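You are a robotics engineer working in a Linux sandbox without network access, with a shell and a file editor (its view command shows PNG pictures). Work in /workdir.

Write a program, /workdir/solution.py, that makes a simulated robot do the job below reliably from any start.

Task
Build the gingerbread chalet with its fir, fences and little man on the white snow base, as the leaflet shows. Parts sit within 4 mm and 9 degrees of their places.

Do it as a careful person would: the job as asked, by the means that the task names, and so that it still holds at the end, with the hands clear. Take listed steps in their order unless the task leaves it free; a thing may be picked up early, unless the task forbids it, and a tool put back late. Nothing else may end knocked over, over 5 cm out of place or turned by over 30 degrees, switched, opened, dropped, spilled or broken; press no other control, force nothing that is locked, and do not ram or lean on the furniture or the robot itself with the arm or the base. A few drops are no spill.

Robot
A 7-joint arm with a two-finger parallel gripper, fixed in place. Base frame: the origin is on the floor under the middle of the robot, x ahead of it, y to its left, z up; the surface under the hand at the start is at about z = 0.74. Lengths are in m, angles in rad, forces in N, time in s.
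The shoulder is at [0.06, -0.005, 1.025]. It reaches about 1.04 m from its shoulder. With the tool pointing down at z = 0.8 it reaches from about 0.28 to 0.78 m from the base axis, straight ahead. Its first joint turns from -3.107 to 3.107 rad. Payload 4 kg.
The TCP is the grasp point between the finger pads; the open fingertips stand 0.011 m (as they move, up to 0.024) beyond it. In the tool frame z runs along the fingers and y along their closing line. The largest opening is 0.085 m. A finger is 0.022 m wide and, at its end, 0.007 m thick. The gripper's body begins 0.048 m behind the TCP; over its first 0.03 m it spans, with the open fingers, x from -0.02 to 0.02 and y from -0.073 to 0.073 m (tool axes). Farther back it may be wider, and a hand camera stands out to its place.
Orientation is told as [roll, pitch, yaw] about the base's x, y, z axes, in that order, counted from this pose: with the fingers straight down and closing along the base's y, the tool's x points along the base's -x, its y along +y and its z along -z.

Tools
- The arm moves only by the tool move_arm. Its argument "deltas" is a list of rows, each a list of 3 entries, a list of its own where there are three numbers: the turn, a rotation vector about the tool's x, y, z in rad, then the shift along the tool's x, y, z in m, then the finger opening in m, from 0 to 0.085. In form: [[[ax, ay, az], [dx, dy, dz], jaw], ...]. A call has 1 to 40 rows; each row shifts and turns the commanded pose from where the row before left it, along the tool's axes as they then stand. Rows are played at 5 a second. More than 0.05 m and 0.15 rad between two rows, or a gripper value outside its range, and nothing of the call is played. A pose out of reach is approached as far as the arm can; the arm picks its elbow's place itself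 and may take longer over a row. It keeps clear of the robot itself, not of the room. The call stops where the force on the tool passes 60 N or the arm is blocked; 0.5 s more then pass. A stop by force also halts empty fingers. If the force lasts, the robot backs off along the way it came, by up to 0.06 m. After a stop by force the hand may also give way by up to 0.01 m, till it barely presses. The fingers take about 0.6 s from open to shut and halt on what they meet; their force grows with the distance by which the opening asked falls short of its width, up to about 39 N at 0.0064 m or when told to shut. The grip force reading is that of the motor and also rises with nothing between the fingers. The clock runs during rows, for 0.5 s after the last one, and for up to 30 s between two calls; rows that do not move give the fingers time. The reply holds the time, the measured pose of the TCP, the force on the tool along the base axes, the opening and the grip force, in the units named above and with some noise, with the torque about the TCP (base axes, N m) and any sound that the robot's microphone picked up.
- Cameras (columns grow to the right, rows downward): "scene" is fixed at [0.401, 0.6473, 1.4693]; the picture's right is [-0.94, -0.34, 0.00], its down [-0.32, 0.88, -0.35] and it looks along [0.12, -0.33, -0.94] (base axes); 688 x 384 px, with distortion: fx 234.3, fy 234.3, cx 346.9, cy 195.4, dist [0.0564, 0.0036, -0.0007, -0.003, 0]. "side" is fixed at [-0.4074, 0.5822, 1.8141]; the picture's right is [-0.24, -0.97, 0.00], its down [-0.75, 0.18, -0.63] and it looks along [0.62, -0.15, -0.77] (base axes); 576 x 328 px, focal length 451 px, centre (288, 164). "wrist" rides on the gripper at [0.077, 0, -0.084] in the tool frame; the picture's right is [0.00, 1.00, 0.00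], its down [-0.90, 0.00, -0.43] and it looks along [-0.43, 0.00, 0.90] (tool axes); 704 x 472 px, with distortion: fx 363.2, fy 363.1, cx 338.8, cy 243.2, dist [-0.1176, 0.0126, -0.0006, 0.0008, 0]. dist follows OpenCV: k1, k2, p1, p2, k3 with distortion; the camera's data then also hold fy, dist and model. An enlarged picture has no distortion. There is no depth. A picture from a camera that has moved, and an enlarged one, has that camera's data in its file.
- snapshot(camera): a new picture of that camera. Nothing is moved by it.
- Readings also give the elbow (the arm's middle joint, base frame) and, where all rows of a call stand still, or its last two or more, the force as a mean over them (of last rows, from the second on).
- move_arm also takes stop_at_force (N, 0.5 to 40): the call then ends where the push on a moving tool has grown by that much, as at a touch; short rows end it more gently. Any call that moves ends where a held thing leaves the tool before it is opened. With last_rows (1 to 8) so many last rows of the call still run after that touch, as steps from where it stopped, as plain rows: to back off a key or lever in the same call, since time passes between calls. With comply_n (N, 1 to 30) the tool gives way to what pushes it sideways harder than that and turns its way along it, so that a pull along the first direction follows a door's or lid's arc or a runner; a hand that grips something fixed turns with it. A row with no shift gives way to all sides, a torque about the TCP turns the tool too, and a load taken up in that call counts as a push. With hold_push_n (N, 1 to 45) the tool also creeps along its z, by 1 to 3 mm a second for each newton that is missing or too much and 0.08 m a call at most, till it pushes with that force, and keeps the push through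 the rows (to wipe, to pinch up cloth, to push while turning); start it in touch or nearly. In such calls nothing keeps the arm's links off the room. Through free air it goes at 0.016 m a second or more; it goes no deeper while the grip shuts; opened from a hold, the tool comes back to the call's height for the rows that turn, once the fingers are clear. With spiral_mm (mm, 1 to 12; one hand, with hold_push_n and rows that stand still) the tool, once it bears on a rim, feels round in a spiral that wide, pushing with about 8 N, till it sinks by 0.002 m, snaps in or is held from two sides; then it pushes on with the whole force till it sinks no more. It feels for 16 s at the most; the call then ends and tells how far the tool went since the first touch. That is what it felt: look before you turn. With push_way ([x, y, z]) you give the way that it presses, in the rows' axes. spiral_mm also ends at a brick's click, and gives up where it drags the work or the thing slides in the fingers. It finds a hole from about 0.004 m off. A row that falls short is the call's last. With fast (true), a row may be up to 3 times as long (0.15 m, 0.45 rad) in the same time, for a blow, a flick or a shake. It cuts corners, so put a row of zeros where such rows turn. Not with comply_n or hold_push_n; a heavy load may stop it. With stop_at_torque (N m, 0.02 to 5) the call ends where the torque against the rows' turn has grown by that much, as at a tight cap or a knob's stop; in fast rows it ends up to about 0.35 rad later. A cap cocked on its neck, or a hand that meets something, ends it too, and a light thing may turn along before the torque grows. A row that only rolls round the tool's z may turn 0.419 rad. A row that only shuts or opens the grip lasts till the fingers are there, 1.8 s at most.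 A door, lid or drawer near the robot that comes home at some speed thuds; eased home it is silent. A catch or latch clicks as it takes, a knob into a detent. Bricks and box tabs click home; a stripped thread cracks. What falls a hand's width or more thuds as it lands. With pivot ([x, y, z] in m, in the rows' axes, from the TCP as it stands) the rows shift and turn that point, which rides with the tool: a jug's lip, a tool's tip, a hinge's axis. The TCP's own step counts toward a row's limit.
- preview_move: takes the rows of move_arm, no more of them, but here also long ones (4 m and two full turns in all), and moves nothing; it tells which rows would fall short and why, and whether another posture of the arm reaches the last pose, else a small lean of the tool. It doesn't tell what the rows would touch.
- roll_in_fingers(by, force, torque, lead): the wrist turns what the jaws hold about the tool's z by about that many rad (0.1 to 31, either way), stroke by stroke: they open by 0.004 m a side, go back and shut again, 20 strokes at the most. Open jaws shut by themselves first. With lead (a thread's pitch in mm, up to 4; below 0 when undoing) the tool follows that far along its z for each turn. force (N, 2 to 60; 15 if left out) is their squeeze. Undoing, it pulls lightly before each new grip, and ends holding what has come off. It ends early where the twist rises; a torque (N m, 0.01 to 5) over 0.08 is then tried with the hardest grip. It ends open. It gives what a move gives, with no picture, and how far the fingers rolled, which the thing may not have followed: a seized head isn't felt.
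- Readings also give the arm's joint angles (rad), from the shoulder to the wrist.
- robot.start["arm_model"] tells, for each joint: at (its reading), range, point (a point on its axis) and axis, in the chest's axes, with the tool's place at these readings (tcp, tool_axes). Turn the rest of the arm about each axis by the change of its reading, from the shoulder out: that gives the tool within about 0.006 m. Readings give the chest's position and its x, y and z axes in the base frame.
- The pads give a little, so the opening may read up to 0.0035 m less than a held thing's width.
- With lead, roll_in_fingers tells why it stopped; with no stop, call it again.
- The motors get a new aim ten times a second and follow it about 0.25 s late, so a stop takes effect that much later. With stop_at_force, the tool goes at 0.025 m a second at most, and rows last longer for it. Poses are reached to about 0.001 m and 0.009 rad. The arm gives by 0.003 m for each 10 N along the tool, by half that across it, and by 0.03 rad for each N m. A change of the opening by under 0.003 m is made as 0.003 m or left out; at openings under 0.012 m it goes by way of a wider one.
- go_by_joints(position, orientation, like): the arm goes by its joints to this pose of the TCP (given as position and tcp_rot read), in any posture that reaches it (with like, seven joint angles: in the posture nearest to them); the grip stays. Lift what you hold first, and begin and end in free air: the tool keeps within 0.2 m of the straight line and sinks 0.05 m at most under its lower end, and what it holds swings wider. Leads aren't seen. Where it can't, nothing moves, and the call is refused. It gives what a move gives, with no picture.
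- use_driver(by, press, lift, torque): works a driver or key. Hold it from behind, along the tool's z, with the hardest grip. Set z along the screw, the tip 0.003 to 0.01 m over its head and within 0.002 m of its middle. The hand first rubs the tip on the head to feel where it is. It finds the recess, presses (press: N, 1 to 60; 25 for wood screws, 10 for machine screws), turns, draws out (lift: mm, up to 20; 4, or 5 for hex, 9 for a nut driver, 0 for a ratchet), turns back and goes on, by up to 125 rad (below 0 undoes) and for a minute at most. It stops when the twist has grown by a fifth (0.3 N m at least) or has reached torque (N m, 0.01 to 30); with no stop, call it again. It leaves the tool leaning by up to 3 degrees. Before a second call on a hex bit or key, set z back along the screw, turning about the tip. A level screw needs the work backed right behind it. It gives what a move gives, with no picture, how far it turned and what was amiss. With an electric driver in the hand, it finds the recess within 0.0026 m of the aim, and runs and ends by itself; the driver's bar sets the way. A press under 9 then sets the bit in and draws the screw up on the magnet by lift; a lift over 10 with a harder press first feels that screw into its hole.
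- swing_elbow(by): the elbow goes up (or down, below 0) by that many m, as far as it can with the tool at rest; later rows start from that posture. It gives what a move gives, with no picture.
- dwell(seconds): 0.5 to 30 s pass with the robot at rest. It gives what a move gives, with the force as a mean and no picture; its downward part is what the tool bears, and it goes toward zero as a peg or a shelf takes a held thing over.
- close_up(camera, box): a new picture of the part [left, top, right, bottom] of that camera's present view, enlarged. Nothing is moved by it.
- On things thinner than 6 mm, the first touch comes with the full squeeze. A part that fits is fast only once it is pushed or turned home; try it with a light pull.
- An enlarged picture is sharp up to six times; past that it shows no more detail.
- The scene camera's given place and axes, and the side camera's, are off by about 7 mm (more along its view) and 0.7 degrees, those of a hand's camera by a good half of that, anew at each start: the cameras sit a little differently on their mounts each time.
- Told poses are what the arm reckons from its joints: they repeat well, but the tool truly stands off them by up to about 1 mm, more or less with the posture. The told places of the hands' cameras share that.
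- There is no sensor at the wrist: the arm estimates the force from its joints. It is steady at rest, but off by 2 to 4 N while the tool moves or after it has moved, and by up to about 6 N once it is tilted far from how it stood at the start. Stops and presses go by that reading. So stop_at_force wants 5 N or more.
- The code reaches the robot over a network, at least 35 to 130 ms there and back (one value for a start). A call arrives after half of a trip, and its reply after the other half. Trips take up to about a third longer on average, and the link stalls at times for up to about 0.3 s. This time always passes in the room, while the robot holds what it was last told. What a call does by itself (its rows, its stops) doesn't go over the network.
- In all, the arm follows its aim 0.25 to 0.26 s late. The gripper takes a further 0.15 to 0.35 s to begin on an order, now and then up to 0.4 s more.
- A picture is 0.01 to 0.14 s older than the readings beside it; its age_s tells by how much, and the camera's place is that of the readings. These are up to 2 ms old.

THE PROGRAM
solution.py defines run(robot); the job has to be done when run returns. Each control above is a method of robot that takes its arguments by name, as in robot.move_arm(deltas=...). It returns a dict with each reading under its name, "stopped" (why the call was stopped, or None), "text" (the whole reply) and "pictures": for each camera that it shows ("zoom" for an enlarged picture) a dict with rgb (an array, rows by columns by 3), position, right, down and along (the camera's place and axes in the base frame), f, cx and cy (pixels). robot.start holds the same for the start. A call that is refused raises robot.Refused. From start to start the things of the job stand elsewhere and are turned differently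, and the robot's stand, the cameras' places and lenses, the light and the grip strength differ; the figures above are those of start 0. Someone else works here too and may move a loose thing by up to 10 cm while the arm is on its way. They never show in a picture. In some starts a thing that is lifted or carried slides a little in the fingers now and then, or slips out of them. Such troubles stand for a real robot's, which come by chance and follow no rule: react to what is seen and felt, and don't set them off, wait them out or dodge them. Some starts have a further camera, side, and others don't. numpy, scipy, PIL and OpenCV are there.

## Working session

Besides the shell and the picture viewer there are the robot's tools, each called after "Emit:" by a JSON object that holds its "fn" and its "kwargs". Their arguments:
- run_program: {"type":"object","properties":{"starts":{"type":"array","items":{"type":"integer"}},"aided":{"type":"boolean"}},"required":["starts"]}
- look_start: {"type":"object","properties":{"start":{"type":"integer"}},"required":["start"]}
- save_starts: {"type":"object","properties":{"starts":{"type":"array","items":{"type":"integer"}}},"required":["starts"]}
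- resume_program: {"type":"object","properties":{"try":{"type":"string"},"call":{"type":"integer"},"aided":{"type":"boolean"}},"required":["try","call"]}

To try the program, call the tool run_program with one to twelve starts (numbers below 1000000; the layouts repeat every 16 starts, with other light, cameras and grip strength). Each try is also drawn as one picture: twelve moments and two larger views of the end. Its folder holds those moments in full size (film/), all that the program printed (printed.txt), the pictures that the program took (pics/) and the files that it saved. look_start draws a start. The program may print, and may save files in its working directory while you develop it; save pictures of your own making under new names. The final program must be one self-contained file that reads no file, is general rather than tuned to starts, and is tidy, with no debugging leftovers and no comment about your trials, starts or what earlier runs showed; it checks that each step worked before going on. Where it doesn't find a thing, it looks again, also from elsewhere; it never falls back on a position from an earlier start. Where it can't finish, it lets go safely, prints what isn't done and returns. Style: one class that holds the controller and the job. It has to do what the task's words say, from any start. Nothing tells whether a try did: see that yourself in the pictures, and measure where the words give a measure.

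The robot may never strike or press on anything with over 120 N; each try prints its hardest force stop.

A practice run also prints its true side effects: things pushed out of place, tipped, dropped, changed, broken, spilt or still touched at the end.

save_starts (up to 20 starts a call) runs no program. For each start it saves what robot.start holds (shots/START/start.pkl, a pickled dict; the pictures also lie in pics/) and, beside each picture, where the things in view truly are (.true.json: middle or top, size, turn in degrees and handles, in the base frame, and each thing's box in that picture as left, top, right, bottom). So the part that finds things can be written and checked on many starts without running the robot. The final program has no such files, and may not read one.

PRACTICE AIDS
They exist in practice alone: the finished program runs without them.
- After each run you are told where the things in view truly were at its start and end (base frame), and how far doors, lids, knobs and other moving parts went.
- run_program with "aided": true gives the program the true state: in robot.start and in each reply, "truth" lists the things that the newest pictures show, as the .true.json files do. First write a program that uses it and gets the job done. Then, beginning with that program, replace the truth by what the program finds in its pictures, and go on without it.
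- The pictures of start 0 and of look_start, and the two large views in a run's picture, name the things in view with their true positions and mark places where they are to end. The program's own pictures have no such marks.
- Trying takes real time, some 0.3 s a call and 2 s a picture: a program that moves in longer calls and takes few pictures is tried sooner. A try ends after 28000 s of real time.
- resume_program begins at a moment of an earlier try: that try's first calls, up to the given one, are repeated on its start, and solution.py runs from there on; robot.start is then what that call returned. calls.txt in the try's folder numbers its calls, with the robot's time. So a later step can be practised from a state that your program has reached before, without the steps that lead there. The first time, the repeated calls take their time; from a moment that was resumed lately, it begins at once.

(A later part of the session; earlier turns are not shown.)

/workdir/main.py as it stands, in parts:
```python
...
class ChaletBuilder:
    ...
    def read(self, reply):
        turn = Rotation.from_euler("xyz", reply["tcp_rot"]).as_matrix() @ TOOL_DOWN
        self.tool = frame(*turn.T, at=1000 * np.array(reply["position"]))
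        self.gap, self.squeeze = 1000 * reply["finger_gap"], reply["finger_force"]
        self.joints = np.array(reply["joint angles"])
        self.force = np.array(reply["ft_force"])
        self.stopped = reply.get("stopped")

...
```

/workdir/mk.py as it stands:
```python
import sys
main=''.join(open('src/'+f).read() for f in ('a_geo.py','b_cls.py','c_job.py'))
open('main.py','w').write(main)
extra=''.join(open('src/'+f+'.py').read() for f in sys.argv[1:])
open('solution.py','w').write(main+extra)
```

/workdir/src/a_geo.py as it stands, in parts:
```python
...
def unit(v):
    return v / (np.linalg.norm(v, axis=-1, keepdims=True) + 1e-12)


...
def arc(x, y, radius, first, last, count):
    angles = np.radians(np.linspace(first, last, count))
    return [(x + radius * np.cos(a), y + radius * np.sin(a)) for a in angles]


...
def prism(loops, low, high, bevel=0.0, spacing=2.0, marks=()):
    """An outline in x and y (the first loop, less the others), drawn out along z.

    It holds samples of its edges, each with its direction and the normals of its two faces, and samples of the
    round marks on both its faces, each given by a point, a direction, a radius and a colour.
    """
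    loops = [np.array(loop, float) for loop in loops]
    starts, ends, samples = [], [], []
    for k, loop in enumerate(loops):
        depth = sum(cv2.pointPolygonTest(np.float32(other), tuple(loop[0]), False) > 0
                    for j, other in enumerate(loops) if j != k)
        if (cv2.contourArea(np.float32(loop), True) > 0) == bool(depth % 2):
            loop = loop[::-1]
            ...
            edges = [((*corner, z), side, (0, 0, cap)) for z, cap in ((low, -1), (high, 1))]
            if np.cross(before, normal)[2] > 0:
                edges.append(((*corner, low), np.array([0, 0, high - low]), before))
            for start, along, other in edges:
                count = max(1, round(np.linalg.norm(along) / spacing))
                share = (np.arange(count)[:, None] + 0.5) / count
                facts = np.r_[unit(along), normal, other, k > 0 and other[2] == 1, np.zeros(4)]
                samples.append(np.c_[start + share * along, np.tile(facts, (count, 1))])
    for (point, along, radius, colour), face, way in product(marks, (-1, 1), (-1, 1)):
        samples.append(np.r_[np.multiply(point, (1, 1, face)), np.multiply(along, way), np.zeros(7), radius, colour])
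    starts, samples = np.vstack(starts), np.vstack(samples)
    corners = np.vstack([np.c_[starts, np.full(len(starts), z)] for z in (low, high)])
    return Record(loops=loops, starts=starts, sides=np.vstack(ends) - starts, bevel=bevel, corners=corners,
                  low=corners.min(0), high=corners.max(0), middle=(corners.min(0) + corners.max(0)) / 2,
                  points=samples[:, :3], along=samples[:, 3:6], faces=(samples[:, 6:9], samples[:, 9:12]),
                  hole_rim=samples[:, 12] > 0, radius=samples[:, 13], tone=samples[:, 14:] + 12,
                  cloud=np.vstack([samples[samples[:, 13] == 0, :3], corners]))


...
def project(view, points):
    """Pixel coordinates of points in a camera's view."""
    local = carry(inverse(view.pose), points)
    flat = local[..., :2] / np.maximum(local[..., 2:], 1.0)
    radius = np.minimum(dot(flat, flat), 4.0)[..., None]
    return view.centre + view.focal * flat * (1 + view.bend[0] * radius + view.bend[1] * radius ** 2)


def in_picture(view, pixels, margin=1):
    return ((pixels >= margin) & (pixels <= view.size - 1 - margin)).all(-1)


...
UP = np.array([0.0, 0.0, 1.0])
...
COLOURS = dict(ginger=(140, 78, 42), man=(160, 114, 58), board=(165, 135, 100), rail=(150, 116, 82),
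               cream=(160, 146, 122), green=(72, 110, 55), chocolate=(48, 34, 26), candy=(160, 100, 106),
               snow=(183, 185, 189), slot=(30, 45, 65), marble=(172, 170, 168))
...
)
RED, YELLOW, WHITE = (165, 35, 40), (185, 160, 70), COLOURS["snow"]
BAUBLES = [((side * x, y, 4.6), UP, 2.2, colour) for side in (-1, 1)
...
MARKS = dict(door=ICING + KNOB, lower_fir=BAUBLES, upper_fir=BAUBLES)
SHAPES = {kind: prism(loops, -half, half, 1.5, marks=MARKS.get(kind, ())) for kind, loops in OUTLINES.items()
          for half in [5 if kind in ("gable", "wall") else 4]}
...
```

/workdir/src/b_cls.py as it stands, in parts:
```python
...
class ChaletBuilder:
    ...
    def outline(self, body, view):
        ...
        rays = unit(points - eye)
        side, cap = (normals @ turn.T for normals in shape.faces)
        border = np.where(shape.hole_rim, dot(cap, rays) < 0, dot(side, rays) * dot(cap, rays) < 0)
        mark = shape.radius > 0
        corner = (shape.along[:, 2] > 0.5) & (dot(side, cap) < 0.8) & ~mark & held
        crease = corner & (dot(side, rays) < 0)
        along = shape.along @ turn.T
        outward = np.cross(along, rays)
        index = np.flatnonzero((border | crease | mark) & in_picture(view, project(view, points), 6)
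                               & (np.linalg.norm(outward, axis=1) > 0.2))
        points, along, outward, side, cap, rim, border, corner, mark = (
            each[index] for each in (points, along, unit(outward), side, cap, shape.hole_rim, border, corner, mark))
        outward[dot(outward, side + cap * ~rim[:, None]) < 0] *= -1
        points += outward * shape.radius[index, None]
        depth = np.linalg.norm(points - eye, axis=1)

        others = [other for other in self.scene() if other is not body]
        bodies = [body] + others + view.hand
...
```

```bash
cd /workdir; cat src/dev.py; cat off.py; cat t13.py; cat sc.py; cat show.py; ls runs
```

```text
import pickle, time, traceback
STOP_AFTER = None; START = 0
def f1(v, n=1): return '[' + ' '.join(f'{x:.{n}f}' for x in np.ravel(v)) + ']'
def d6(a, b):
    d = difference(a, b); return f1(d[:3], 2) + f1(d[3:] * 1000, 0)
def overlay(c, body, view):
    im = np.ascontiguousarray(view.rgb[:, :, ::-1]); e = c.edges(body, view, 1.2)
    if e:
        ok = (e.strength[:, abs(np.arange(-60, 61) * e.pitch[0, 0]) < max(.3, e.blur[0, 0])].max(1) > .25)
        for (u, v), g in zip(project(view, e.points), ok):
            cv2.circle(im, (int(u * 16), int(v * 16)), 24, (0, 255, 0) if g else (255, 0, 255), -1, cv2.LINE_AA, 4)
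    return im
class Resumed:
    def __init__(s, robot):
        first = pickle.load(open(f'/workdir/shots/{START}/start.pkl', 'rb'))
        s.robot = robot; s.start = {**first, **robot.start, 'pictures': first['pictures']}
        s.wrist = robot.snapshot(camera='wrist'); s.start['pictures'] = {**first['pictures'], **s.wrist['pictures']}
    def __getattr__(s, n): return getattr(s.robot, n)
NAMES = dict(gable='gable', wall='wall', door='door', roof='roof', candy='candy', lower_fir='split top', upper_fir='split foot', fence='fence', man='man')
class Spy:
    def __init__(s, robot): s.robot = robot
    def close_up(s, **k): s.last = s.robot.close_up(**k); return s.last
    def __getattr__(s, n): return getattr(s.robot, n)
class Dev(ChaletBuilder):
    def __init__(s, robot):
        s.f = open('log.txt', 'w'); s.nfit = s.nlook = 0; s.clock = 0; s.truth = {}; s.ncall = -1; s.t0 = time.time()
        if 'arm_model' not in robot.start or 'wrist' not in robot.start.get('pictures', {}):
            robot = Resumed(robot)
        s.told(robot.start) if robot.start.get('truth') and not setattr(s, 'held', None) else None
        super().__init__(Spy(robot))
    def log(s, *a): print(f'{s.clock:5.0f}', *a, file=s.f, flush=True)
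    def read(s, r):
        super().read(r); s.clock = r['clock']; s.reply = r; s.see(r)
        t = r.get('text', '')
        if r.get('stopped') and 'as much as was asked' not in r['stopped'] or r.get('sound') or 'sound' in t.lower() or 'heard' in t.lower(): s.log('TEXT', r.get('stopped'), '|', r.get('sound'), [l for l in t.split('\n') if 'sound' in l.lower() or 'heard' in l.lower()])
    def see(s, r): s.ncall += 1
    def told(s, r):
        things = r.get('truth') or []
        if isinstance(things, dict): things = things.get('things', [])
        for t in things:
            at = 1000 * np.array(t.get('centre') or t.get('middle')); seen = s.truth.setdefault(t['name'], [])
            if s.held and NAMES[s.held.kind] in t['name']:
                mid = carry(s.tool @ inverse(s.held.grip), s.held.shape.middle)
                if np.linalg.norm(at - mid) < 25:
                    s.log('   TRUE held off', f1((at - mid) @ (s.tool @ inverse(s.held.grip))[:3, :3]), 'in tool', f1(carry(inverse(s.tool), at)), t['yaw'], t['tilt']); continue
            if not any(np.linalg.norm(at - p) < 2.5 for p in seen):
                if s.nlook > 0: s.log('   TRUE new', t['name'], f1(at, 0), t.get('yaw'), t.get('tilt'))
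                seen.append(at)
    def view_of(s, picture, where=None):
        v = ChaletBuilder.view_of(picture, where); v.rgb = np.asarray(picture['rgb']); return v
    def look(s, points=None):
        v = super().look(points); s.ncall += 1; s.nlook += 1; v.n = s.nlook; s.told(s.robot.last)
        cv2.imwrite(f'L{v.n:03d}.png', v.rgb[:, :, ::-1]); return v
    def follow(s, path, jaw=None, step=35.0, rest=0, **o):
        ok = super().follow(path, jaw, step, rest, **o)
        if not ok or VERBOSE:
            s.log(f' mv c{s.ncall}', ok, f1(s.tool[:3, 3]), 'err', (f1(s.tool[:3, 3] - path[-1][:3, 3]) + f1(1000 * difference(path[-1], s.tool)[3:], 0)) if path else '', 'F', f1(s.force), f'gap {s.gap:.1f}', s.reply.get('finger_force'), o)
        return ok
    def state(s):
        return dict(board=s.board and s.board.pose, base=s.base and s.base.pose, parts=[(p.pose, p.place, p.lost, p.grip) for p in s.parts], rails=[r.pose for r in s.rails], mount=s.mount, **({'trim': s.held.trim.copy()} if s.held else {}), balance=s.balance, held=([k for k, p in enumerate(s.parts) if p is s.held] + [None])[0])
    def restore(s, path):
        st = pickle.load(open(path, 'rb'))['state']; s.mount = st['mount']; s.balance = st.get('balance', s.balance)
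        s.board = solid(BOARD, st['board'], 'board'); s.base = solid(BASE, st['base'], 'snow'); s.lay_out()
        for p, (a, b, c, d) in zip(s.parts, st['parts']): p.pose, p.place, p.lost, p.grip = a, b, c, d
    def fit(s, body, views, spread, reach, pivot=(0, 0, 0)):
        name = 'base' if body is s.base else 'board' if body is s.board else body.kind
        who = name if name in ('base', 'board') else [k for k, p in enumerate(s.parts) if p is body][0]
        s.nfit += 1; before = body.pose
        pickle.dump(dict(state=s.state(), who=who, spread=spread, reach=reach, pivot=pivot, views=[dict(n=v.n, pose=v.pose, focal=v.focal, centre=v.centre, tool=v.tool, gap=s.gap) for v in views]), open(f'F{s.nfit:03d}.pk', 'wb'))
        r = super().fit(body, views, spread, reach, pivot)
        n = sum(len(e.points) for e in (s.edges(body, v, 1.2) for v in views) if e)
        s.log(f'fit{s.nfit} L{[v.n for v in views]} {name}{"*" if body is s.held else ""} {r:.2f}/{n}', d6(before, body.pose))
        if views: cv2.imwrite(f'F{s.nfit:03d}.jpg', overlay(s, body, views[0]))
        return r
    def filled(s, body, views):
        r = super().filled(body, views); s.log(f'  filled {r:.2f}'); return r
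    def calibrate(s):
        m = s.mount; super().calibrate(); s.log('mount', d6(m, s.mount), 'base', f1(s.base.pose[:3, 3]), 'balance', f1(s.balance, 2))
    def settle(s, target, within):
        n = s.ncall; r = super().settle(target, within); s.log(' settle', s.ncall - n, f1(s.tool[:3, 3] - target[:3, 3]), f1(1000 * difference(target, s.tool)[3:], 0), 'F', f1(s.force)); return r
    def grasp(s, part, width):
        s.gr = []; r = super().grasp(part, width); s.log(' grasp', r, *s.gr); return r
    def set_jaw(s, jaw):
        super().set_jaw(jaw); s.gr = getattr(s, 'gr', []) + [f'{s.gap:.1f}/{s.squeeze:.1f}'] * int(s.squeeze > .3)
    def thread(s, part, goal, tight):
        s.log(f' THREAD c{s.ncall}', tight.height); r = super().thread(part, goal, tight); s.log(' THREAD ->', r); return r
    def watch(s, part, points=None):
        r = super().watch(part, points); s.log(f' watch', d6(np.eye(4), r[1]), 'F', f1(s.force), f'{s.gap:.1f}/{s.squeeze:.1f}'); return r
    def went_in(s, part, goal, path):
        r = super().went_in(part, goal, path)
        now = inverse(goal.seat) @ s.tool @ inverse(part.grip) @ inverse(goal.stance)
        s.log(' went_in', r, d6(np.eye(4), now)); return r
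    def find_at(s, part, where, sure=False):
        r = super().find_at(part, where, sure); s.log(f'FIND c{s.ncall}', part.kind, r, f'{s.apart(part, where):.2f}', d6(where, part.pose)); return r
    def pick(s, part, plan, sure):
        g = plan.grip; s.log(f'PICK c{s.ncall}', part.kind, f1(g[:3, 3], 0), f1(g[:3, 2], 2), f1(g[:3, 0], 2), f'cost {plan.cost:.2f}', plan.goal.place is not None, f'real {time.time() - s.t0:.0f}')
        r = super().pick(part, plan, sure); s.log('PICK ->', r); return r
    def put(s, part, goal):
        s.log(f'PUT c{s.ncall}', part.kind, goal.place is not None); r = super().put(part, goal); s.log('PUT ->', r)
        if STOP_AFTER == part.kind: raise KeyboardInterrupt
        return r
    def bring(s, part, place):
        r = super().bring(part, place); s.log(f'BRING c{s.ncall}', part.kind, r); return r
VERBOSE = False
def run(robot):
    c = Dev(robot)
    try: c.build()
    except KeyboardInterrupt: pass
    except Exception: c.log(traceback.format_exc()); print(traceback.format_exc()[-600:])
    c.log('END', f'real {time.time() - c.t0:.0f}')
import pickle,sys,cv2,numpy as np
import main
from main import *
from mont import mont
class R:
    def __init__(s,n=0): s.start=pickle.load(open(f'shots/{n}/start.pkl','rb'))
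def load(run,n):
    d=pickle.load(open(f'runs/{run}/F{n:03d}.pk','rb')); st=d['state']
    c=ChaletBuilder(R()); c.mount=st['mount']; c.balance=st.get('balance',c.balance)
    c.base=solid(BASE,st['base'],'snow')
    if st['board'] is not None:
        c.board=solid(BOARD,st['board'],'board'); c.lay_out()
        for p,(a,b,l,g) in zip(c.parts,st['parts']): p.pose,p.place,p.lost,p.grip=a,b,l,g
    views=[]
    for v in d['views']:
        rgb=cv2.imread(f"runs/{run}/L{v['n']:03d}.png")[:,:,::-1]
        w=c.view_of(dict(rgb=rgb,f=v['focal'],cx=v['centre'][0]+.5,cy=v['centre'][1]+.5),v['pose']); w.rgb=rgb; w.tool=v['tool']; w.gap=v['gap']; w.hand=hand(v['tool'],v['gap'],False); views.append(w)
    body=c.base if d['who']=='base' else c.board if d['who']=='board' else c.parts[d['who']]
    if st.get('held') is not None: c.held=c.parts[st['held']]; n=len(c.held.shape.points); c.held.trim=np.r_[st.get('trim',[]),np.zeros(n)][:n]
    return c,body,views,d
def wire(view,bodies,k=1.5,im=None):
    if im is None: im=cv2.resize(np.ascontiguousarray(view.rgb[:,:,::-1]),None,fx=k,fy=k,interpolation=cv2.INTER_CUBIC)
    for body in bodies:
        s=body.shape
        for loop in s.loops:
            for z,col in ((s.low[2],(255,255,0)),(s.high[2],(0,255,255))):
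                p=(project(view,carry(body.pose,np.c_[loop,np.full(len(loop),z)]))+.5)*k-.5
                cv2.polylines(im,[np.int32(p*16)],True,col,1,cv2.LINE_AA,4)
    return im
def f1(v,n=1): return '['+' '.join(f'{x:.{n}f}' for x in np.ravel(v))+']'
def d6(a,b):
    d=difference(a,b); return f1(d[:3],2)+f1(d[3:]*1000,0)
def overlay(c,body,view,k=1.0):
    im=cv2.resize(np.ascontiguousarray(view.rgb[:,:,::-1]),None,fx=k,fy=k,interpolation=cv2.INTER_CUBIC); e=c.edges(body,view,1.2)
    if e:
        ok=(e.strength[:,abs(np.arange(-60,61)*e.pitch[0,0])<max(.3,e.blur[0,0])].max(1)>.25)
        for (u,v),g in zip((project(view,e.points)+.5)*k-.5,ok): cv2.circle(im,(int(u*16),int(v*16)),20,(0,255,0) if g else (255,0,255),-1,cv2.LINE_AA,4)
    return im
# sequential replay of watch on logged pictures
from off import *
import re,os
from multiprocessing import Pool
def seqs(run):
    out=[]; lastL=None; true=None
    for line in open(f'runs/{run}/log.txt'):
        if 'PICK c' in line: out.append([])
        m=re.search(r'in tool \[(.*)\] (\S+) (\S+)',line)
        if m: true=(np.array(m[1].split(),float),m[3])
        m=re.search(r'fit(\d+) L\[(\d+)\] (\w+)\*',line)
        if m and m[2]!=lastL: lastL=m[2]; out[-1].append((int(m[1]),m[3],true)); true=None
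    return [(run,s) for s in out if s]
def go(a):
    run,s=a; keep=None; res=[]; t0=None
    for n,kind,true in s:
        c,b,views,d=load(run,n); v=views[0]; c.tool=v.tool; c.look=lambda p=None: v
        b.play=main.FIRST_PLAY if keep is None else main.PLAY
        if keep is None: first=b.grip; b.support=0.8; b.trim=-0.023*((b.shape.points-b.shape.middle)@b.grip[:3,1])*(b.shape.faces[0]@b.grip[:3,1])*(v.gap>70)
        else: b.grip,b.support,b.trim=keep
        _,mo=c.watch(b); keep=(b.grip,b.support,b.trim)
        cs=b.shape.corners; dy=abs((carry(mo,cs)-cs)@b.pose[2,:3]).max()
        tot=first@inverse(b.grip); est=carry(inverse(b.grip),b.shape.middle)
        e=np.linalg.norm((est-true[0])[[0,2]]) if true else -1
        ang=1000*difference(np.eye(4),tot)[3+np.argmax(abs(first[:3,1]))]
        res.append(f'{n}:{dy:.1f}{"!" if dy>1.5 else ""}/{ang:.0f}/{b.support:.1f}'+(f'/E{e:.1f}' if e>1.7 else '')+(f'/t{true[1]}' if true and true[1] not in('0','1','45','44','46','90') else ''))
    return f'{run[-1]} {s[0][1]} '+' '.join(res)
if os.environ.get('SET'): exec(os.environ['SET'],vars(main))
if __name__=='__main__':
    kinds=os.environ.get('K','').split()
    jobs=[x for r in sys.argv[1:] for x in seqs(r) if not kinds or x[1][0][1] in kinds]
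    with Pool(2) as p:
        for r in p.imap(go,jobs): print(r)
import re,sys,numpy as np
for f in sys.argv[1:]:
    t=open(f).read(); L=[l.split() for l in t.split('\n') if l and not l.startswith('3 upper')]
    second=[float(re.search(r':([\d.]+)',l[3])[1]) for l in L if len(l)>3]
    later=[f'{l[0]}{l[1][:2]}{w.split("/")[0]}' for l in L for w in l[3:] if '!' in w]
    print(f,'E',len(re.findall('/E',t)),f"{sum(map(float,re.findall(r'/E([\d.]+)',t))):.0f}",'second',f'{np.mean(second):.2f}','support',f"{np.mean([float(x) for x in re.findall(r'/-?\d+/([\d.]+)',t)]):.3f}",len(later),' '.join(later), '|',[l for l in t.split('\n') if l.startswith('3 upper')][0][12:130])
# show.py run:fit[:view] ... refits with present code and draws overlays
from off import *
ims=[]
for a in sys.argv[1:]:
    run,n,*k=a.split(':'); c,b,views,d=load(run,int(n))
    r=c.fit(b,views,d['spread'],d['reach'],d['pivot'])
    for v in ([views[int(k[0])]] if k else views):
        im=overlay(c,b,v); im=cv2.resize(im,(520,int(520*im.shape[0]/im.shape[1])),interpolation=cv2.INTER_AREA)[:350]
        im=np.pad(im,((0,350-im.shape[0]),(0,0),(0,0))); cv2.putText(im,f'{a} {r:.2f}',(3,14),0,.5,(0,255,255),1); ims.append(im)
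while len(ims)%3: ims.append(ims[0]*0)
cv2.imwrite('v/a.jpg',np.vstack([np.hstack(ims[i:i+3]) for i in range(0,len(ims),3)]))
002_start3
003_start14
004_start14
005_start14
006_start14
007_start14
008_start0
008_start2
008_start7
008_start8
009_start0
010_start0
011_start0
012_start0
013_start0
014_start0
015_start0
016_start0
017_start0
018_start0
019_start0
020_start0
021_start0
022_start0
023_start0
024_start0
025_start0
026_start1
026_start2
026_start3
027_start3
028_start4
028_start5
028_start6
028_start7
028_start8
028_start9
029_start10
029_start11
029_start12
029_start13
029_start14
029_start15
```

```bash
cd /workdir; cp -r src src_bak7; python3 - <<'E'
import re
p='src/a_geo.py'; s=open(p).read()
s=s.replace('''    round marks on both its faces, each given by a point, a direction, a radius and a colour.''','''    round marks on its faces, each given by a point, a direction, a radius and a colour.''')
s=s.replace('''    for (point, along, radius, colour), face, way in product(marks, (-1, 1), (-1, 1)):
        samples.append(np.r_[np.multiply(point, (1, 1, face)), np.multiply(along, way), np.zeros(7), radius, colour])
''','''    for (point, along, radius, colour), way in product(marks, (-1, 1)):
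        samples.append(np.r_[point, np.multiply(along, way), np.zeros(7), radius, colour])
''')
old=s[s.index('RED, YELLOW, WHITE'):s.index('SHAPES = {')]
new='''RED, YELLOW, LIME, WHITE = (165, 35, 40), (185, 160, 70), (130, 140, 82), COLOURS["snow"]
BAUBLES = [((side * x, y, face * 4.6), UP, 2.2, colour) for side, face in product((-1, 1), repeat=2)
           for x, y, colour in ((17.7, 23, RED), (14.3, 42.5, YELLOW), (10.2, 62, WHITE))]
ICING = ([((side * 10.4, y), (0, 1, 0), 0.8, WHITE) for side in (-1, 1) for y in range(16, 40, 4)]
         + [((10.3 * x, 40 + 10.3 * y), (-y, x, 0), 0.8, WHITE) for x, y in arc(0, 0, 1, 10, 170, 9)]
         + [((0, 34.3), (x, y, 0), 2.75, YELLOW) for x, y in arc(0, 0, 1, 0, 135, 4)])
SWEETS = [((side * x, y, 4.3), along, 3.2, colour) for side in (-1, 1) for along in np.eye(3)[:2]
          for x, y, colour in ((48, 69, RED), (48, 27, RED), (16, 69, LIME), (16, 27, LIME),
                               (8, 49, YELLOW), (24, 49, YELLOW))]
MARKS = dict(door=[((*point, z), *rest) for point, *rest in ICING for z in (-4.3, 4.3)],
             roof=SWEETS, lower_fir=BAUBLES, upper_fir=BAUBLES)
'''
s=s.replace(old,new)
open(p,'w').write(s)
E
python3 mk.py dev; export OMP_NUM_THREADS=1; R="028_start4 028_start5 028_start7 028_start8 028_start9 029_start10 029_start11 029_start12 029_start13 029_start14 029_start15"; grep roof n2.txt | cut -c1-200; echo; time K=roof python3 t13.py $R | cut -c1-200
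```

```text
4 roof 85:0.2/0/0.6 88:0.0/-0/0.6 91:0.2/1/0.9 93:0.1/2/0.9
4 roof 99:0.2/-1/1.0 101:0.0/-1/0.9 103:0.2/-1/1.0 105:0.4/-0/1.0
4 roof 109:1.2/7/0.9 112:0.6/1/0.7 115:0.1/6/1.0 117:0.0/6/1.0
5 roof 81:0.5/1/0.9 85:0.0/1/1.0 88:0.2/2/1.0 90:0.1/2/1.0
5 roof 94:0.2/-3/0.9 96:0.1/-2/0.8 98:0.1/-4/0.5 101:0.0/-4/0.5
5 roof 107:0.8/8/0.7 109:0.1/10/0.7 111:1.2/-1/0.8 113:0.0/-1/0.9
5 roof 117:0.8/2/0.9 120:0.8/9/0.8 123:0.1/9/0.6 126:0.3/18/0.9
7 roof 99:0.4/-7/0.7 103:0.0/-8/1.0 106:0.5/2/0.7 108:0.1/-0/0.7
7 roof 113:2.2!/20/1.0 116:0.0/19/1.0 118:0.2/15/1.0 120:0.1/15/1.0
7 roof 124:0.4/-4/0.8 127:0.2/-2/0.8 130:0.0/-2/1.0 132:0.0/-2/1.0
8 roof 84:0.4/-4/0.9 87:0.1/-4/0.9 90:0.1/-2/1.0 92:0.2/-6/1.0
8 roof 96:0.4/-5/0.9/t89 98:0.1/-4/0.9 100:0.2/-8/1.0 102:0.0/-8/1.0
8 roof 106:0.5/1/0.8 109:0.2/3/0.7 113:0.1/3/0.8 115:0.0/4/1.0
9 roof 89:0.4/-4/1.0 92:0.1/-2/0.9 95:0.0/-2/1.0 97:0.4/-6/1.0
9 roof 101:0.4/-5/0.5 104:0.1/-7/0.7/t89 106:0.1/-6/0.6/t89 108:0.3/-1/0.7
9 roof 112:0.1/-2/1.0 114:0.0/-3/1.0 116:0.7/4/1.0 118:0.1/1/1.0
0 roof 85:0.2/-3/1.0 87:0.0/-4/1.0 89:0.2/-7/1.0 91:0.1/-8/0.6
0 roof 96:0.3/-3/1.0 99:0.1/-3/1.0 102:0.2/-4/1.0 104:0.2/-4/1.0
0 roof 108:0.1/1/1.0 110:0.2/3/1.0 112:0.2/-0/1.0 114:0.0/-0/1.0
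0 roof 118:2.0!/11/0.9 121:0.0/12/0.6 125:0.1/14/0.9 127:0.2/11/0.9
1 roof 94:0.7/-5/1.0 98:0.3/2/1.0 101:0.0/2/0.8 103:0.6/-4/0.7
1 roof 108:2.7!/23/0.6 111:0.1/22/0.7 113:0.8/26/0.7 115:0.0/25/0.7
2 roof 93:0.2/3/0.7 97:0.0/2/0.8 100:0.1/0/0.9 102:0.1/3/0.8
2 roof 106:0.3/-1/1.0 109:0.1/-1/1.0 111:0.3/-1/1.0 113:0.0/-1/1.0
2 roof 117:1.1/12/0.9 120:1.4/-0/0.9 123:0.1/2/0.9 125:0.2/-4/0.9
3 roof 86:0.4/-0/1.0 89:0.1/-2/1.0 92:0.1/-2/1.0 94:0.5/-2/1.0
3 roof 100:0.4/-3/1.0 102:0.0/-3/1.0 104:0.1/-3/1.0 106:0.1/-6/1.0
3 roof 110:1.8!/8/0.9 113:0.1/8/0.8 116:0.1/9/0.9 118:0.2/4/1.0
4 roof 84:0.3/5/0.7 87:0.1/5/0.9 90:0.1/5/0.9 92:0.4/10/0.7
4 roof 97:3.4!/32/1.0 100:0.0/32/1.0 102:1.0/48/0.6 105:0.1/50/0.6
4 roof 109:0.7/1/0.9 112:0.8/-2/0.9 115:3.7!/-1/0.8 118:4.5!/-13/0.8 122:3.7!/-8/0.8 125:3.6!/-12/0.9 129:3.2!/-10/0.9 132:1.6!/-13/0.9 136:1.1/-14/0.9 139:1.1/-15/0.9 142:0.1/-15/0.9 144:0.5/-9/0.9
5 roof 87:0.3/-3/1.0 90:0.1/-2/1.0 93:0.1/-2/1.0 95:0.5/-5/0.9
5 roof 101:0.1/-2/0.9 103:0.1/-3/1.0 105:0.3/-1/1.0 107:0.0/-1/0.9
5 roof 112:0.1/-3/0.4 115:0.6/-1/0.7 117:0.1/-3/0.7 119:0.0/-3/0.7
5 roof 123:0.3/-0/0.9 126:1.7!/16/0.9 129:0.2/15/0.6 132:0.7/27/1.0

4 roof 85:0.2/0/0.7 88:0.0/-0/0.6 91:0.1/1/0.9 93:0.1/2/0.9
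4 roof 99:0.2/-1/1.0 101:0.0/-1/0.9 103:0.2/-1/1.0 105:0.4/-0/1.0
4 roof 109:1.1/6/0.9 112:1.6!/-12/0.8 115:1.5/5/1.0 117:0.5/11/0.9
5 roof 81:0.5/1/0.9 85:0.0/1/1.0 88:0.2/2/1.0 90:0.1/2/1.0
5 roof 94:0.2/-3/0.9 96:0.1/-2/0.8 98:0.1/-4/0.8 101:0.0/-4/0.5
5 roof 107:0.8/8/0.7 109:0.1/10/0.7 111:1.2/-1/0.8 113:0.0/-1/0.9
5 roof 117:0.8/-3/0.9 120:0.8/6/0.8 123:0.1/5/0.8 126:0.5/15/0.9
7 roof 99:0.4/-7/0.7 103:0.0/-8/1.0 106:0.5/2/0.7 108:0.1/-0/0.7
7 roof 113:2.2!/20/1.0 116:0.0/19/1.0 118:0.2/15/1.0 120:0.0/15/1.0
7 roof 124:0.6/-7/0.9 127:0.2/-5/0.8 130:0.0/-5/1.0 132:0.0/-5/1.0
8 roof 84:0.3/-4/0.9 87:0.1/-4/0.9 90:0.1/-2/1.0 92:0.2/-6/1.0
8 roof 96:0.4/-5/0.9/t89 98:0.1/-4/0.9 100:0.2/-8/1.0 102:0.0/-8/1.0
8 roof 106:0.3/-1/0.9 109:0.5/4/0.8 113:0.2/5/0.9 115:0.1/6/1.0
9 roof 89:0.4/-4/1.0 92:0.1/-2/0.9 95:0.0/-2/1.0 97:0.4/-6/1.0
9 roof 101:0.2/-3/0.7 104:0.1/-4/0.7/t89 106:0.2/-3/0.6/t89 108:0.4/3/0.7
9 roof 112:0.1/-2/1.0 114:0.0/-2/1.0 116:0.7/4/1.0 118:0.1/1/1.0
0 roof 85:0.2/-3/1.0 87:0.0/-4/1.0 89:0.1/-6/0.7 91:0.1/-7/0.4
0 roof 96:0.3/-3/1.0 99:0.0/-3/1.0 102:0.2/-4/1.0 104:0.2/-4/1.0
0 roof 108:0.1/1/1.0 110:0.2/3/1.0 112:0.2/-0/1.0 114:0.0/-0/1.0
0 roof 118:2.2!/16/0.9 121:0.1/18/0.7 125:0.1/19/1.0 127:0.2/16/1.0
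1 roof 94:0.7/-5/1.0 98:0.3/3/1.0 101:0.1/3/0.8 103:0.6/-3/0.7
1 roof 108:2.7!/23/0.6 111:0.0/23/0.7 113:0.8/26/0.7 115:0.0/26/0.7
2 roof 93:0.2/2/0.8 97:0.0/2/0.8 100:0.1/-0/0.9 102:0.2/3/0.9
2 roof 106:0.3/-1/1.0 109:0.1/-1/1.0 111:0.3/-1/1.0 113:0.0/-1/1.0
2 roof 117:1.4/14/0.9 120:1.8!/-4/0.8 123:1.2/9/0.9 125:0.5/3/0.9
3 roof 86:0.4/-0/1.0 89:0.1/-2/1.0 92:0.1/-2/1.0 94:0.5/-2/1.0
3 roof 100:0.4/-3/1.0 102:0.0/-3/1.0 104:0.1/-3/1.0 106:0.1/-6/1.0
3 roof 110:2.0!/11/0.9 113:0.1/11/0.8 116:0.1/12/0.9 118:0.2/6/1.0
4 roof 84:0.3/5/0.7 87:0.1/5/0.9 90:0.1/5/0.9 92:0.4/10/0.7
4 roof 97:3.4!/32/1.0 100:0.0/32/1.0 102:1.0/48/0.6 105:0.1/50/0.6
4 roof 109:0.8/4/0.9 112:0.4/7/0.9 115:0.1/8/0.7 118:0.4/6/1.0 122:0.1/6/0.6 125:0.2/5/1.0 129:3.6!/44/0.8 132:0.5/41/0.6 136:0.5/37/0.9 139:2.5!/6/0.9 142:0.1/7/1.0 144:0.5/14/1.0
5 roof 87:0.3/-3/1.0 90:0.1/-2/1.0 93:0.1/-2/1.0 95:0.5/-5/0.9
5 roof 101:0.1/-2/0.9 103:0.1/-3/1.0 105:0.3/-1/1.0 107:0.0/-1/0.9
5 roof 112:0.1/-3/0.4 115:0.6/-1/0.7 117:0.1/-3/0.7 119:0.0/-3/0.7
5 roof 123:0.7/-7/0.9 126:1.6!/10/0.9 129:0.2/10/0.7 132:0.9/22/1.0
real	0m18.395s
user	0m34.349s
sys	0m0.379s
```

```bash
cd /workdir; export OMP_NUM_THREADS=1; R="028_start4 028_start5 028_start7 028_start8 028_start9 029_start10 029_start11 029_start12 029_start13 029_start14 029_start15"; python3 t13.py $R > n3.txt; python3 - <<'E'
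p='src/b_cls.py'; s=open(p).read()
s=s.replace('''        index = np.flatnonzero((border | crease | mark) & in_picture(view, project(view, points), 6)
''','''        mark &= (shape.radius < 1) | (abs(unit(outward) @ turn[:, 2]) < 0.8)
        index = np.flatnonzero((border | crease | mark) & in_picture(view, project(view, points), 6)
''')
open(p,'w').write(s)
E
python3 mk.py dev; python3 t13.py $R > n4.txt; python3 sc.py n2.txt n3.txt n4.txt; grep -h "^3 upper" n2.txt n3.txt n4.txt | cut -c1-250; grep -h "^5 door" n2.txt n3.txt n4.txt | cut -c1-250;  grep -h "^4 roof 109" n2.txt n3.txt n4.txt | cut -c1-250
```

```text
n2.txt E 23 47 second 0.17 support 0.883 18 7ga17:1.7! 8up160:2.3! 9wa59:3.3! 0fe191:1.5! 1wa61:2.5! 1do82:1.8! 1up162:5.9! 2ga26:1.9! 4ro115:3.7! 4ro118:4.5! 4ro122:3.7! 4ro125:3.6! 4ro129:3.2! 4ro132:1.6! 4up180:3.1! 5do75:2.1! 5do77:5.8! 5ro126:1.7! | 146:0.2/6/0.5 150:0.0/6/0.7 153:3.9!/68/0.7 155:1.1/86/0.8 159:3.0!/107/0.6 162:0.1/106/0.6 165:2.7!/117/0.8 167:6.0!/
n3.txt E 23 47 second 0.17 support 0.883 16 4ro112:1.6! 7ga17:1.7! 8up160:2.3! 9wa59:3.3! 0fe191:1.5! 1wa61:2.5! 1do82:1.8! 1up162:5.9! 2ga26:1.9! 2ro120:1.8! 4ro129:3.6! 4ro139:2.5! 4up180:3.1! 5do75:2.1! 5do77:5.8! 5ro126:1.6! | 146:0.2/6/0.5 150:0.0/6/0.7 153:3.9!/68/0.7 155:1.1/86/0.8 159:3.0!/107/0.6 162:0.1/106/0.6 165:2.7!/117/0.8 167:6.0!/
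n4.txt E 23 47 second 0.17 support 0.883 16 4ro112:1.6! 7ga17:1.7! 8up160:2.3! 9wa59:3.3! 0fe191:1.5! 1wa61:2.5! 1do82:1.8! 1up162:5.9! 2ga26:1.9! 2ro120:1.8! 4ro129:3.6! 4ro139:2.5! 4up180:3.1! 5do75:2.1! 5do77:5.8! 5ro126:1.6! | 146:0.2/6/0.5 150:0.0/6/0.7 153:3.9!/68/0.7 155:1.1/86/0.8 159:3.0!/107/0.6 162:0.1/106/0.6 165:2.7!/117/0.8 167:6.0!/
3 upper_fir 146:0.2/6/0.5 150:0.0/6/0.7 153:3.9!/68/0.7 155:1.1/86/0.8 159:3.0!/107/0.6 162:0.1/106/0.6 165:2.7!/117/0.8 167:6.0!/103/0.3 170:0.1/99/0.3 172:0.0/98/0.3 175:0.2/103/0.4 178:0.4/97/0.4 181:0.2/101/0.4 183:0.6/83/0.3 185:0.1/85/0.3 187:0
3 upper_fir 146:0.2/6/0.5 150:0.0/6/0.7 153:3.9!/68/0.7 155:1.1/86/0.8 159:3.0!/107/0.6 162:0.1/106/0.6 165:2.7!/117/0.8 167:6.0!/103/0.3 170:0.1/99/0.3 172:0.0/98/0.3 175:0.2/103/0.4 178:0.4/97/0.4 181:0.2/101/0.4 183:0.6/83/0.3 185:0.1/85/0.3 187:0
3 upper_fir 146:0.2/6/0.5 150:0.0/6/0.7 153:3.9!/68/0.7 155:1.1/86/0.8 159:3.0!/107/0.6 162:0.1/106/0.6 165:2.7!/117/0.8 167:6.0!/103/0.3 170:0.1/99/0.3 172:0.0/98/0.3 175:0.2/103/0.4 178:0.4/97/0.4 181:0.2/101/0.4 183:0.6/83/0.3 185:0.1/85/0.3 187:0
5 door 67:0.0/-2/1.0 71:0.0/-2/1.0 74:0.3/-3/1.0 77:0.0/-3/1.0
5 door 68:0.1/-1/0.8 72:0.1/2/1.0 75:2.1!/62/0.9 77:5.8!/81/0.9
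5 door 67:0.0/-2/1.0 71:0.0/-1/1.0 74:0.3/-2/1.0 77:0.0/-2/1.0
5 door 68:0.1/-0/0.8 72:0.1/2/1.0 75:2.1!/63/0.9 77:5.8!/81/0.9
5 door 67:0.0/-2/1.0 71:0.0/-1/1.0 74:0.3/-2/1.0 77:0.0/-2/1.0
5 door 68:0.1/-0/0.8 72:0.1/2/1.0 75:2.1!/63/0.9 77:5.8!/81/0.9
4 roof 109:1.2/7/0.9 112:0.6/1/0.7 115:0.1/6/1.0 117:0.0/6/1.0
4 roof 109:0.7/1/0.9 112:0.8/-2/0.9 115:3.7!/-1/0.8 118:4.5!/-13/0.8 122:3.7!/-8/0.8 125:3.6!/-12/0.9 129:3.2!/-10/0.9 132:1.6!/-13/0.9 136:1.1/-14/0.9 139:1.1/-15/0.9 142:0.1/-15/0.9 144:0.5/-9/0.9
4 roof 109:1.1/6/0.9 112:1.6!/-12/0.8 115:1.5/5/1.0 117:0.5/11/0.9
4 roof 109:0.8/4/0.9 112:0.4/7/0.9 115:0.1/8/0.7 118:0.4/6/1.0 122:0.1/6/0.6 125:0.2/5/1.0 129:3.6!/44/0.8 132:0.5/41/0.6 136:0.5/37/0.9 139:2.5!/6/0.9 142:0.1/7/1.0 144:0.5/14/1.0
4 roof 109:1.1/6/0.9 112:1.6!/-12/0.8 115:1.5/5/1.0 117:0.5/11/0.9
4 roof 109:0.8/4/0.9 112:0.4/7/0.9 115:0.1/8/0.7 118:0.4/6/1.0 122:0.1/6/0.6 125:0.2/5/1.0 129:3.6!/44/0.8 132:0.5/41/0.6 136:0.5/37/0.9 139:2.5!/6/0.9 142:0.1/7/1.0 144:0.5/14/1.0
```

```bash
cd /workdir; grep -n "mark &=" src/b_cls.py main.py; cmp n3.txt n4.txt; diff n3.txt n4.txt | cut -c1-150 | head -20
```

```text
src/b_cls.py:244:        mark &= (shape.radius < 1) | (abs(unit(outward) @ turn[:, 2]) < 0.8)
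main.py:626:        mark &= (shape.radius < 1) | (abs(unit(outward) @ turn[:, 2]) < 0.8)
n3.txt n4.txt differ: byte 383, line 6
6c6
< 4 roof 85:0.2/0/0.7 88:0.0/-0/0.6 91:0.1/1/0.9 93:0.1/2/0.9
---
> 4 roof 85:0.2/0/0.6 88:0.0/-0/0.6 91:0.2/1/0.9 93:0.1/2/0.9
21c21
< 5 roof 94:0.2/-3/0.9 96:0.1/-2/0.8 98:0.1/-4/0.8 101:0.0/-4/0.5
---
> 5 roof 94:0.2/-3/0.9 96:0.1/-2/0.8 98:0.1/-4/0.5 101:0.0/-4/0.5
36c36
< 7 roof 113:2.2!/20/1.0 116:0.0/19/1.0 118:0.2/15/1.0 120:0.0/15/1.0
---
> 7 roof 113:2.2!/20/1.0 116:0.0/19/1.0 118:0.2/15/1.0 120:0.1/15/1.0
49c49
< 8 roof 84:0.3/-4/0.9 87:0.1/-4/0.9 90:0.1/-2/1.0 92:0.2/-6/1.0
---
> 8 roof 84:0.4/-4/0.9 87:0.1/-4/0.9 90:0.1/-2/1.0 92:0.2/-6/1.0
64,65c64,65
< 9 roof 101:0.2/-3/0.7 104:0.1/-4/0.7/t89 106:0.2/-3/0.6/t89 108:0.4/3/0.7
< 9 roof 112:0.1/-2/1.0 114:0.0/-2/1.0 116:0.7/4/1.0 118:0.1/1/1.0
---
```

```bash
cd /workdir; grep -h "grasp" runs/028_start*/log.txt runs/029_start*/log.txt | grep -E " 7[4-9]\.[0-9]/" | cut -c1-330; awk '/PICK c.*roof/{n++} n>=2' runs/029_start11/log.txt | head -42 | cut -c1-210
```

```text
  611  grasp True 77.0/1.5 77.3/1.2 77.3/0.9 77.0/1.8 77.3/1.1 77.0/1.3 77.3/1.7 77.3/1.8 77.3/1.2 77.0/1.6 77.3/0.7 77.0/1.4 77.3/1.4 77.3/0.9 75.9/3.6 75.9/3.1 75.9/3.0 75.9/3.1
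  659  grasp True 77.2/0.6 77.2/0.9 77.2/1.1 76.8/0.8 77.2/1.2 76.8/1.0 76.4/3.7 76.0/2.9 76.0/3.4 76.0/3.4
  607  grasp True 76.8/1.5 77.2/1.5 76.8/1.6 82.4/3.2 77.2/1.2 77.2/1.6 77.2/1.7 76.0/3.5 76.0/3.7 76.0/4.4 76.0/4.0
 1076  grasp True 76.8/1.7 77.2/0.9 76.0/3.6 76.0/4.0 76.0/3.7 76.0/3.6
  761  grasp True 76.9/1.8 75.9/4.0 75.9/3.8 75.9/3.6 75.9/3.6
  780  grasp False 77.7/1.1 77.3/2.0 74.8/23.6 76.4/0.9 76.9/0.8 76.9/0.4
 1211  grasp False 76.4/1.5 76.9/1.2
 1356  grasp False 76.9/1.1 76.9/0.7 76.4/0.6 76.9/0.7 76.9/1.0
 1498  grasp False 77.3/0.5
  728  grasp True 77.4/0.9 76.8/1.2 77.1/1.0 77.4/0.9 77.1/2.0 77.1/0.9 76.8/2.0 77.1/1.2 77.4/1.5 76.8/1.1 77.1/0.6 76.8/2.4 76.8/1.9 76.8/1.7 76.8/2.5 77.1/1.1 77.4/1.2 76.8/2.2 76.2/4.8 76.2/4.9 76.2/4.6 76.2/4.7
  640  grasp True 77.3/1.7 76.8/1.3 77.3/1.3 73.7/16.6 75.1/6.2 75.1/6.1 75.1/5.8 75.1/6.2
  634  grasp True 77.2/1.8 79.2/1.4 73.6/17.3 75.9/3.7 75.9/4.5 75.9/3.9 75.9/3.8
  666  grasp True 77.2/1.0 76.8/1.8 77.2/1.1 75.7/3.9 75.9/3.8 75.9/3.9 75.9/4.1
  605  grasp True 77.1/1.2 76.8/1.9 77.1/1.0 77.5/1.0 76.8/1.8 77.1/1.2 76.0/3.9 76.0/3.9 76.0/4.0 76.0/4.1
  726  grasp True 77.4/1.3 76.8/1.6 77.1/0.9 76.2/4.1 76.2/4.1 76.2/4.6 76.2/3.4
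  519 PICK c316 roof [-8 63 0] [0.50 -0.87 0.00] [-0.87 -0.50 0.00] cost 4.36 False real 621
  541 fit107 L[55] roof 0.65/202 [-1.14 -0.08 -0.17][-6 2 -0]
  541   filled 0.95
  545  settle 0 [0.5 0.2 -0.2] [0 1 0] F [3.0 1.9 1.1]
  553  grasp True 7.9/0.4 7.7/3.7 7.7/3.6 7.7/3.3 7.7/3.7
  555 PICK -> True
  555 PUT c333 roof False
  568 fit108 L[56] roof* 0.45/78 [0.00 0.00 0.40][-5 1 0]
  568 fit109 L[56] roof* 0.25/78 [-0.82 0.01 0.00][-0 0 -13]
  568 fit110 L[56] roof* 0.67/76 [3.07 0.45 -0.00][0 -0 6]
  568  watch [3.07 0.45 0.40][-5 1 7] F [3.6 0.4 1.9] 7.7/3.4
  570 fit111 L[57] roof* 1.00/76 [-0.00 -0.00 -0.01][0 -0 -0]
  570 fit112 L[57] roof* 0.67/76 [-0.05 -0.00 0.00][-0 0 -1]
  570  watch [-0.05 -0.00 -0.01][0 -0 -1] F [1.8 1.1 -0.4] 7.7/3.7
  570  THREAD c340 8.0
  575  settle 4 [-0.1 -0.5 -0.5] [2 -1 -1] F [4.1 0.3 -0.4]
  580 fit113 L[58] roof* 0.94/76 [-0.00 0.00 -0.07][5 3 -0]
  580 fit114 L[58] roof* 0.67/76 [0.79 0.11 -0.00][0 -0 4]
  580  watch [0.79 0.11 -0.07][5 3 4] F [2.6 0.0 -0.5] 7.9/3.3
  580  went_in True [0.32 3.85 0.05][9 -1 6]
  580  THREAD -> True
  581 fit115 L[59] roof* 0.97/76 [-0.00 0.00 0.00][-1 -0 0]
  581 fit116 L[59] roof* 0.67/76 [0.00 0.00 0.00][-0 -0 -0]
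  581  watch [0.00 0.00 0.00][-1 -0 -0] F [2.4 0.1 0.0] 7.7/3.2
  581  went_in True [0.68 0.28 0.54][-2 -0 0]
  581 PUT -> True
  600 fit117 L[60] roof 0.87/158 [1.01 -0.26 -0.41][8 -1 8]
  600   filled 0.62
  600 FIND c356 roof True 0.18 [1.01 -0.26 -0.41][8 -1 8]
  600 PICK c356 roof [-7 39 12] [0.64 0.00 -0.77] [0.77 -0.00 0.64] cost 1.48 True real 726
  619 fit118 L[61] roof 0.79/110 [-0.05 -0.14 -0.86][-5 4 -0]
  619   filled 0.77
  624  settle 1 [-0.4 0.3 0.6] [2 5 -0] F [-0.7 0.6 1.9]
  629 TEXT stopped in row 1: the held thing left the tool; the commanded pose is now the measured one | None []
  629  mv c368 False [277.4 569.5 817.3] err  F [1.0 -0.5 1.4] gap 79.2 0.0 {}
  634 TEXT stopped in row 1: the held thing left the tool; the commanded pose is now the measured one | None []
  634  mv c372 False [277.8 569.9 817.3] err  F [0.0 -0.6 -0.3] gap 77.3 1.3 {}
  640  grasp True 77.3/1.7 76.8/1.3 77.3/1.3 73.7/16.6 75.1/6.2 75.1/6.1 75.1/5.8 75.1/6.2
  642 PICK -> True
  642 PUT c379 roof True
  661 TEXT stopped in row 6: the held thing left the tool; the commanded pose is now the measured one | None []
  661  mv c384 False [508.8 300.7 911.2] err [-0.2 0.3 32.1][0 -1 3] F [1.7 0.0 2.4] gap 72.5 0.0 {'stop_at_force': 25}
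```

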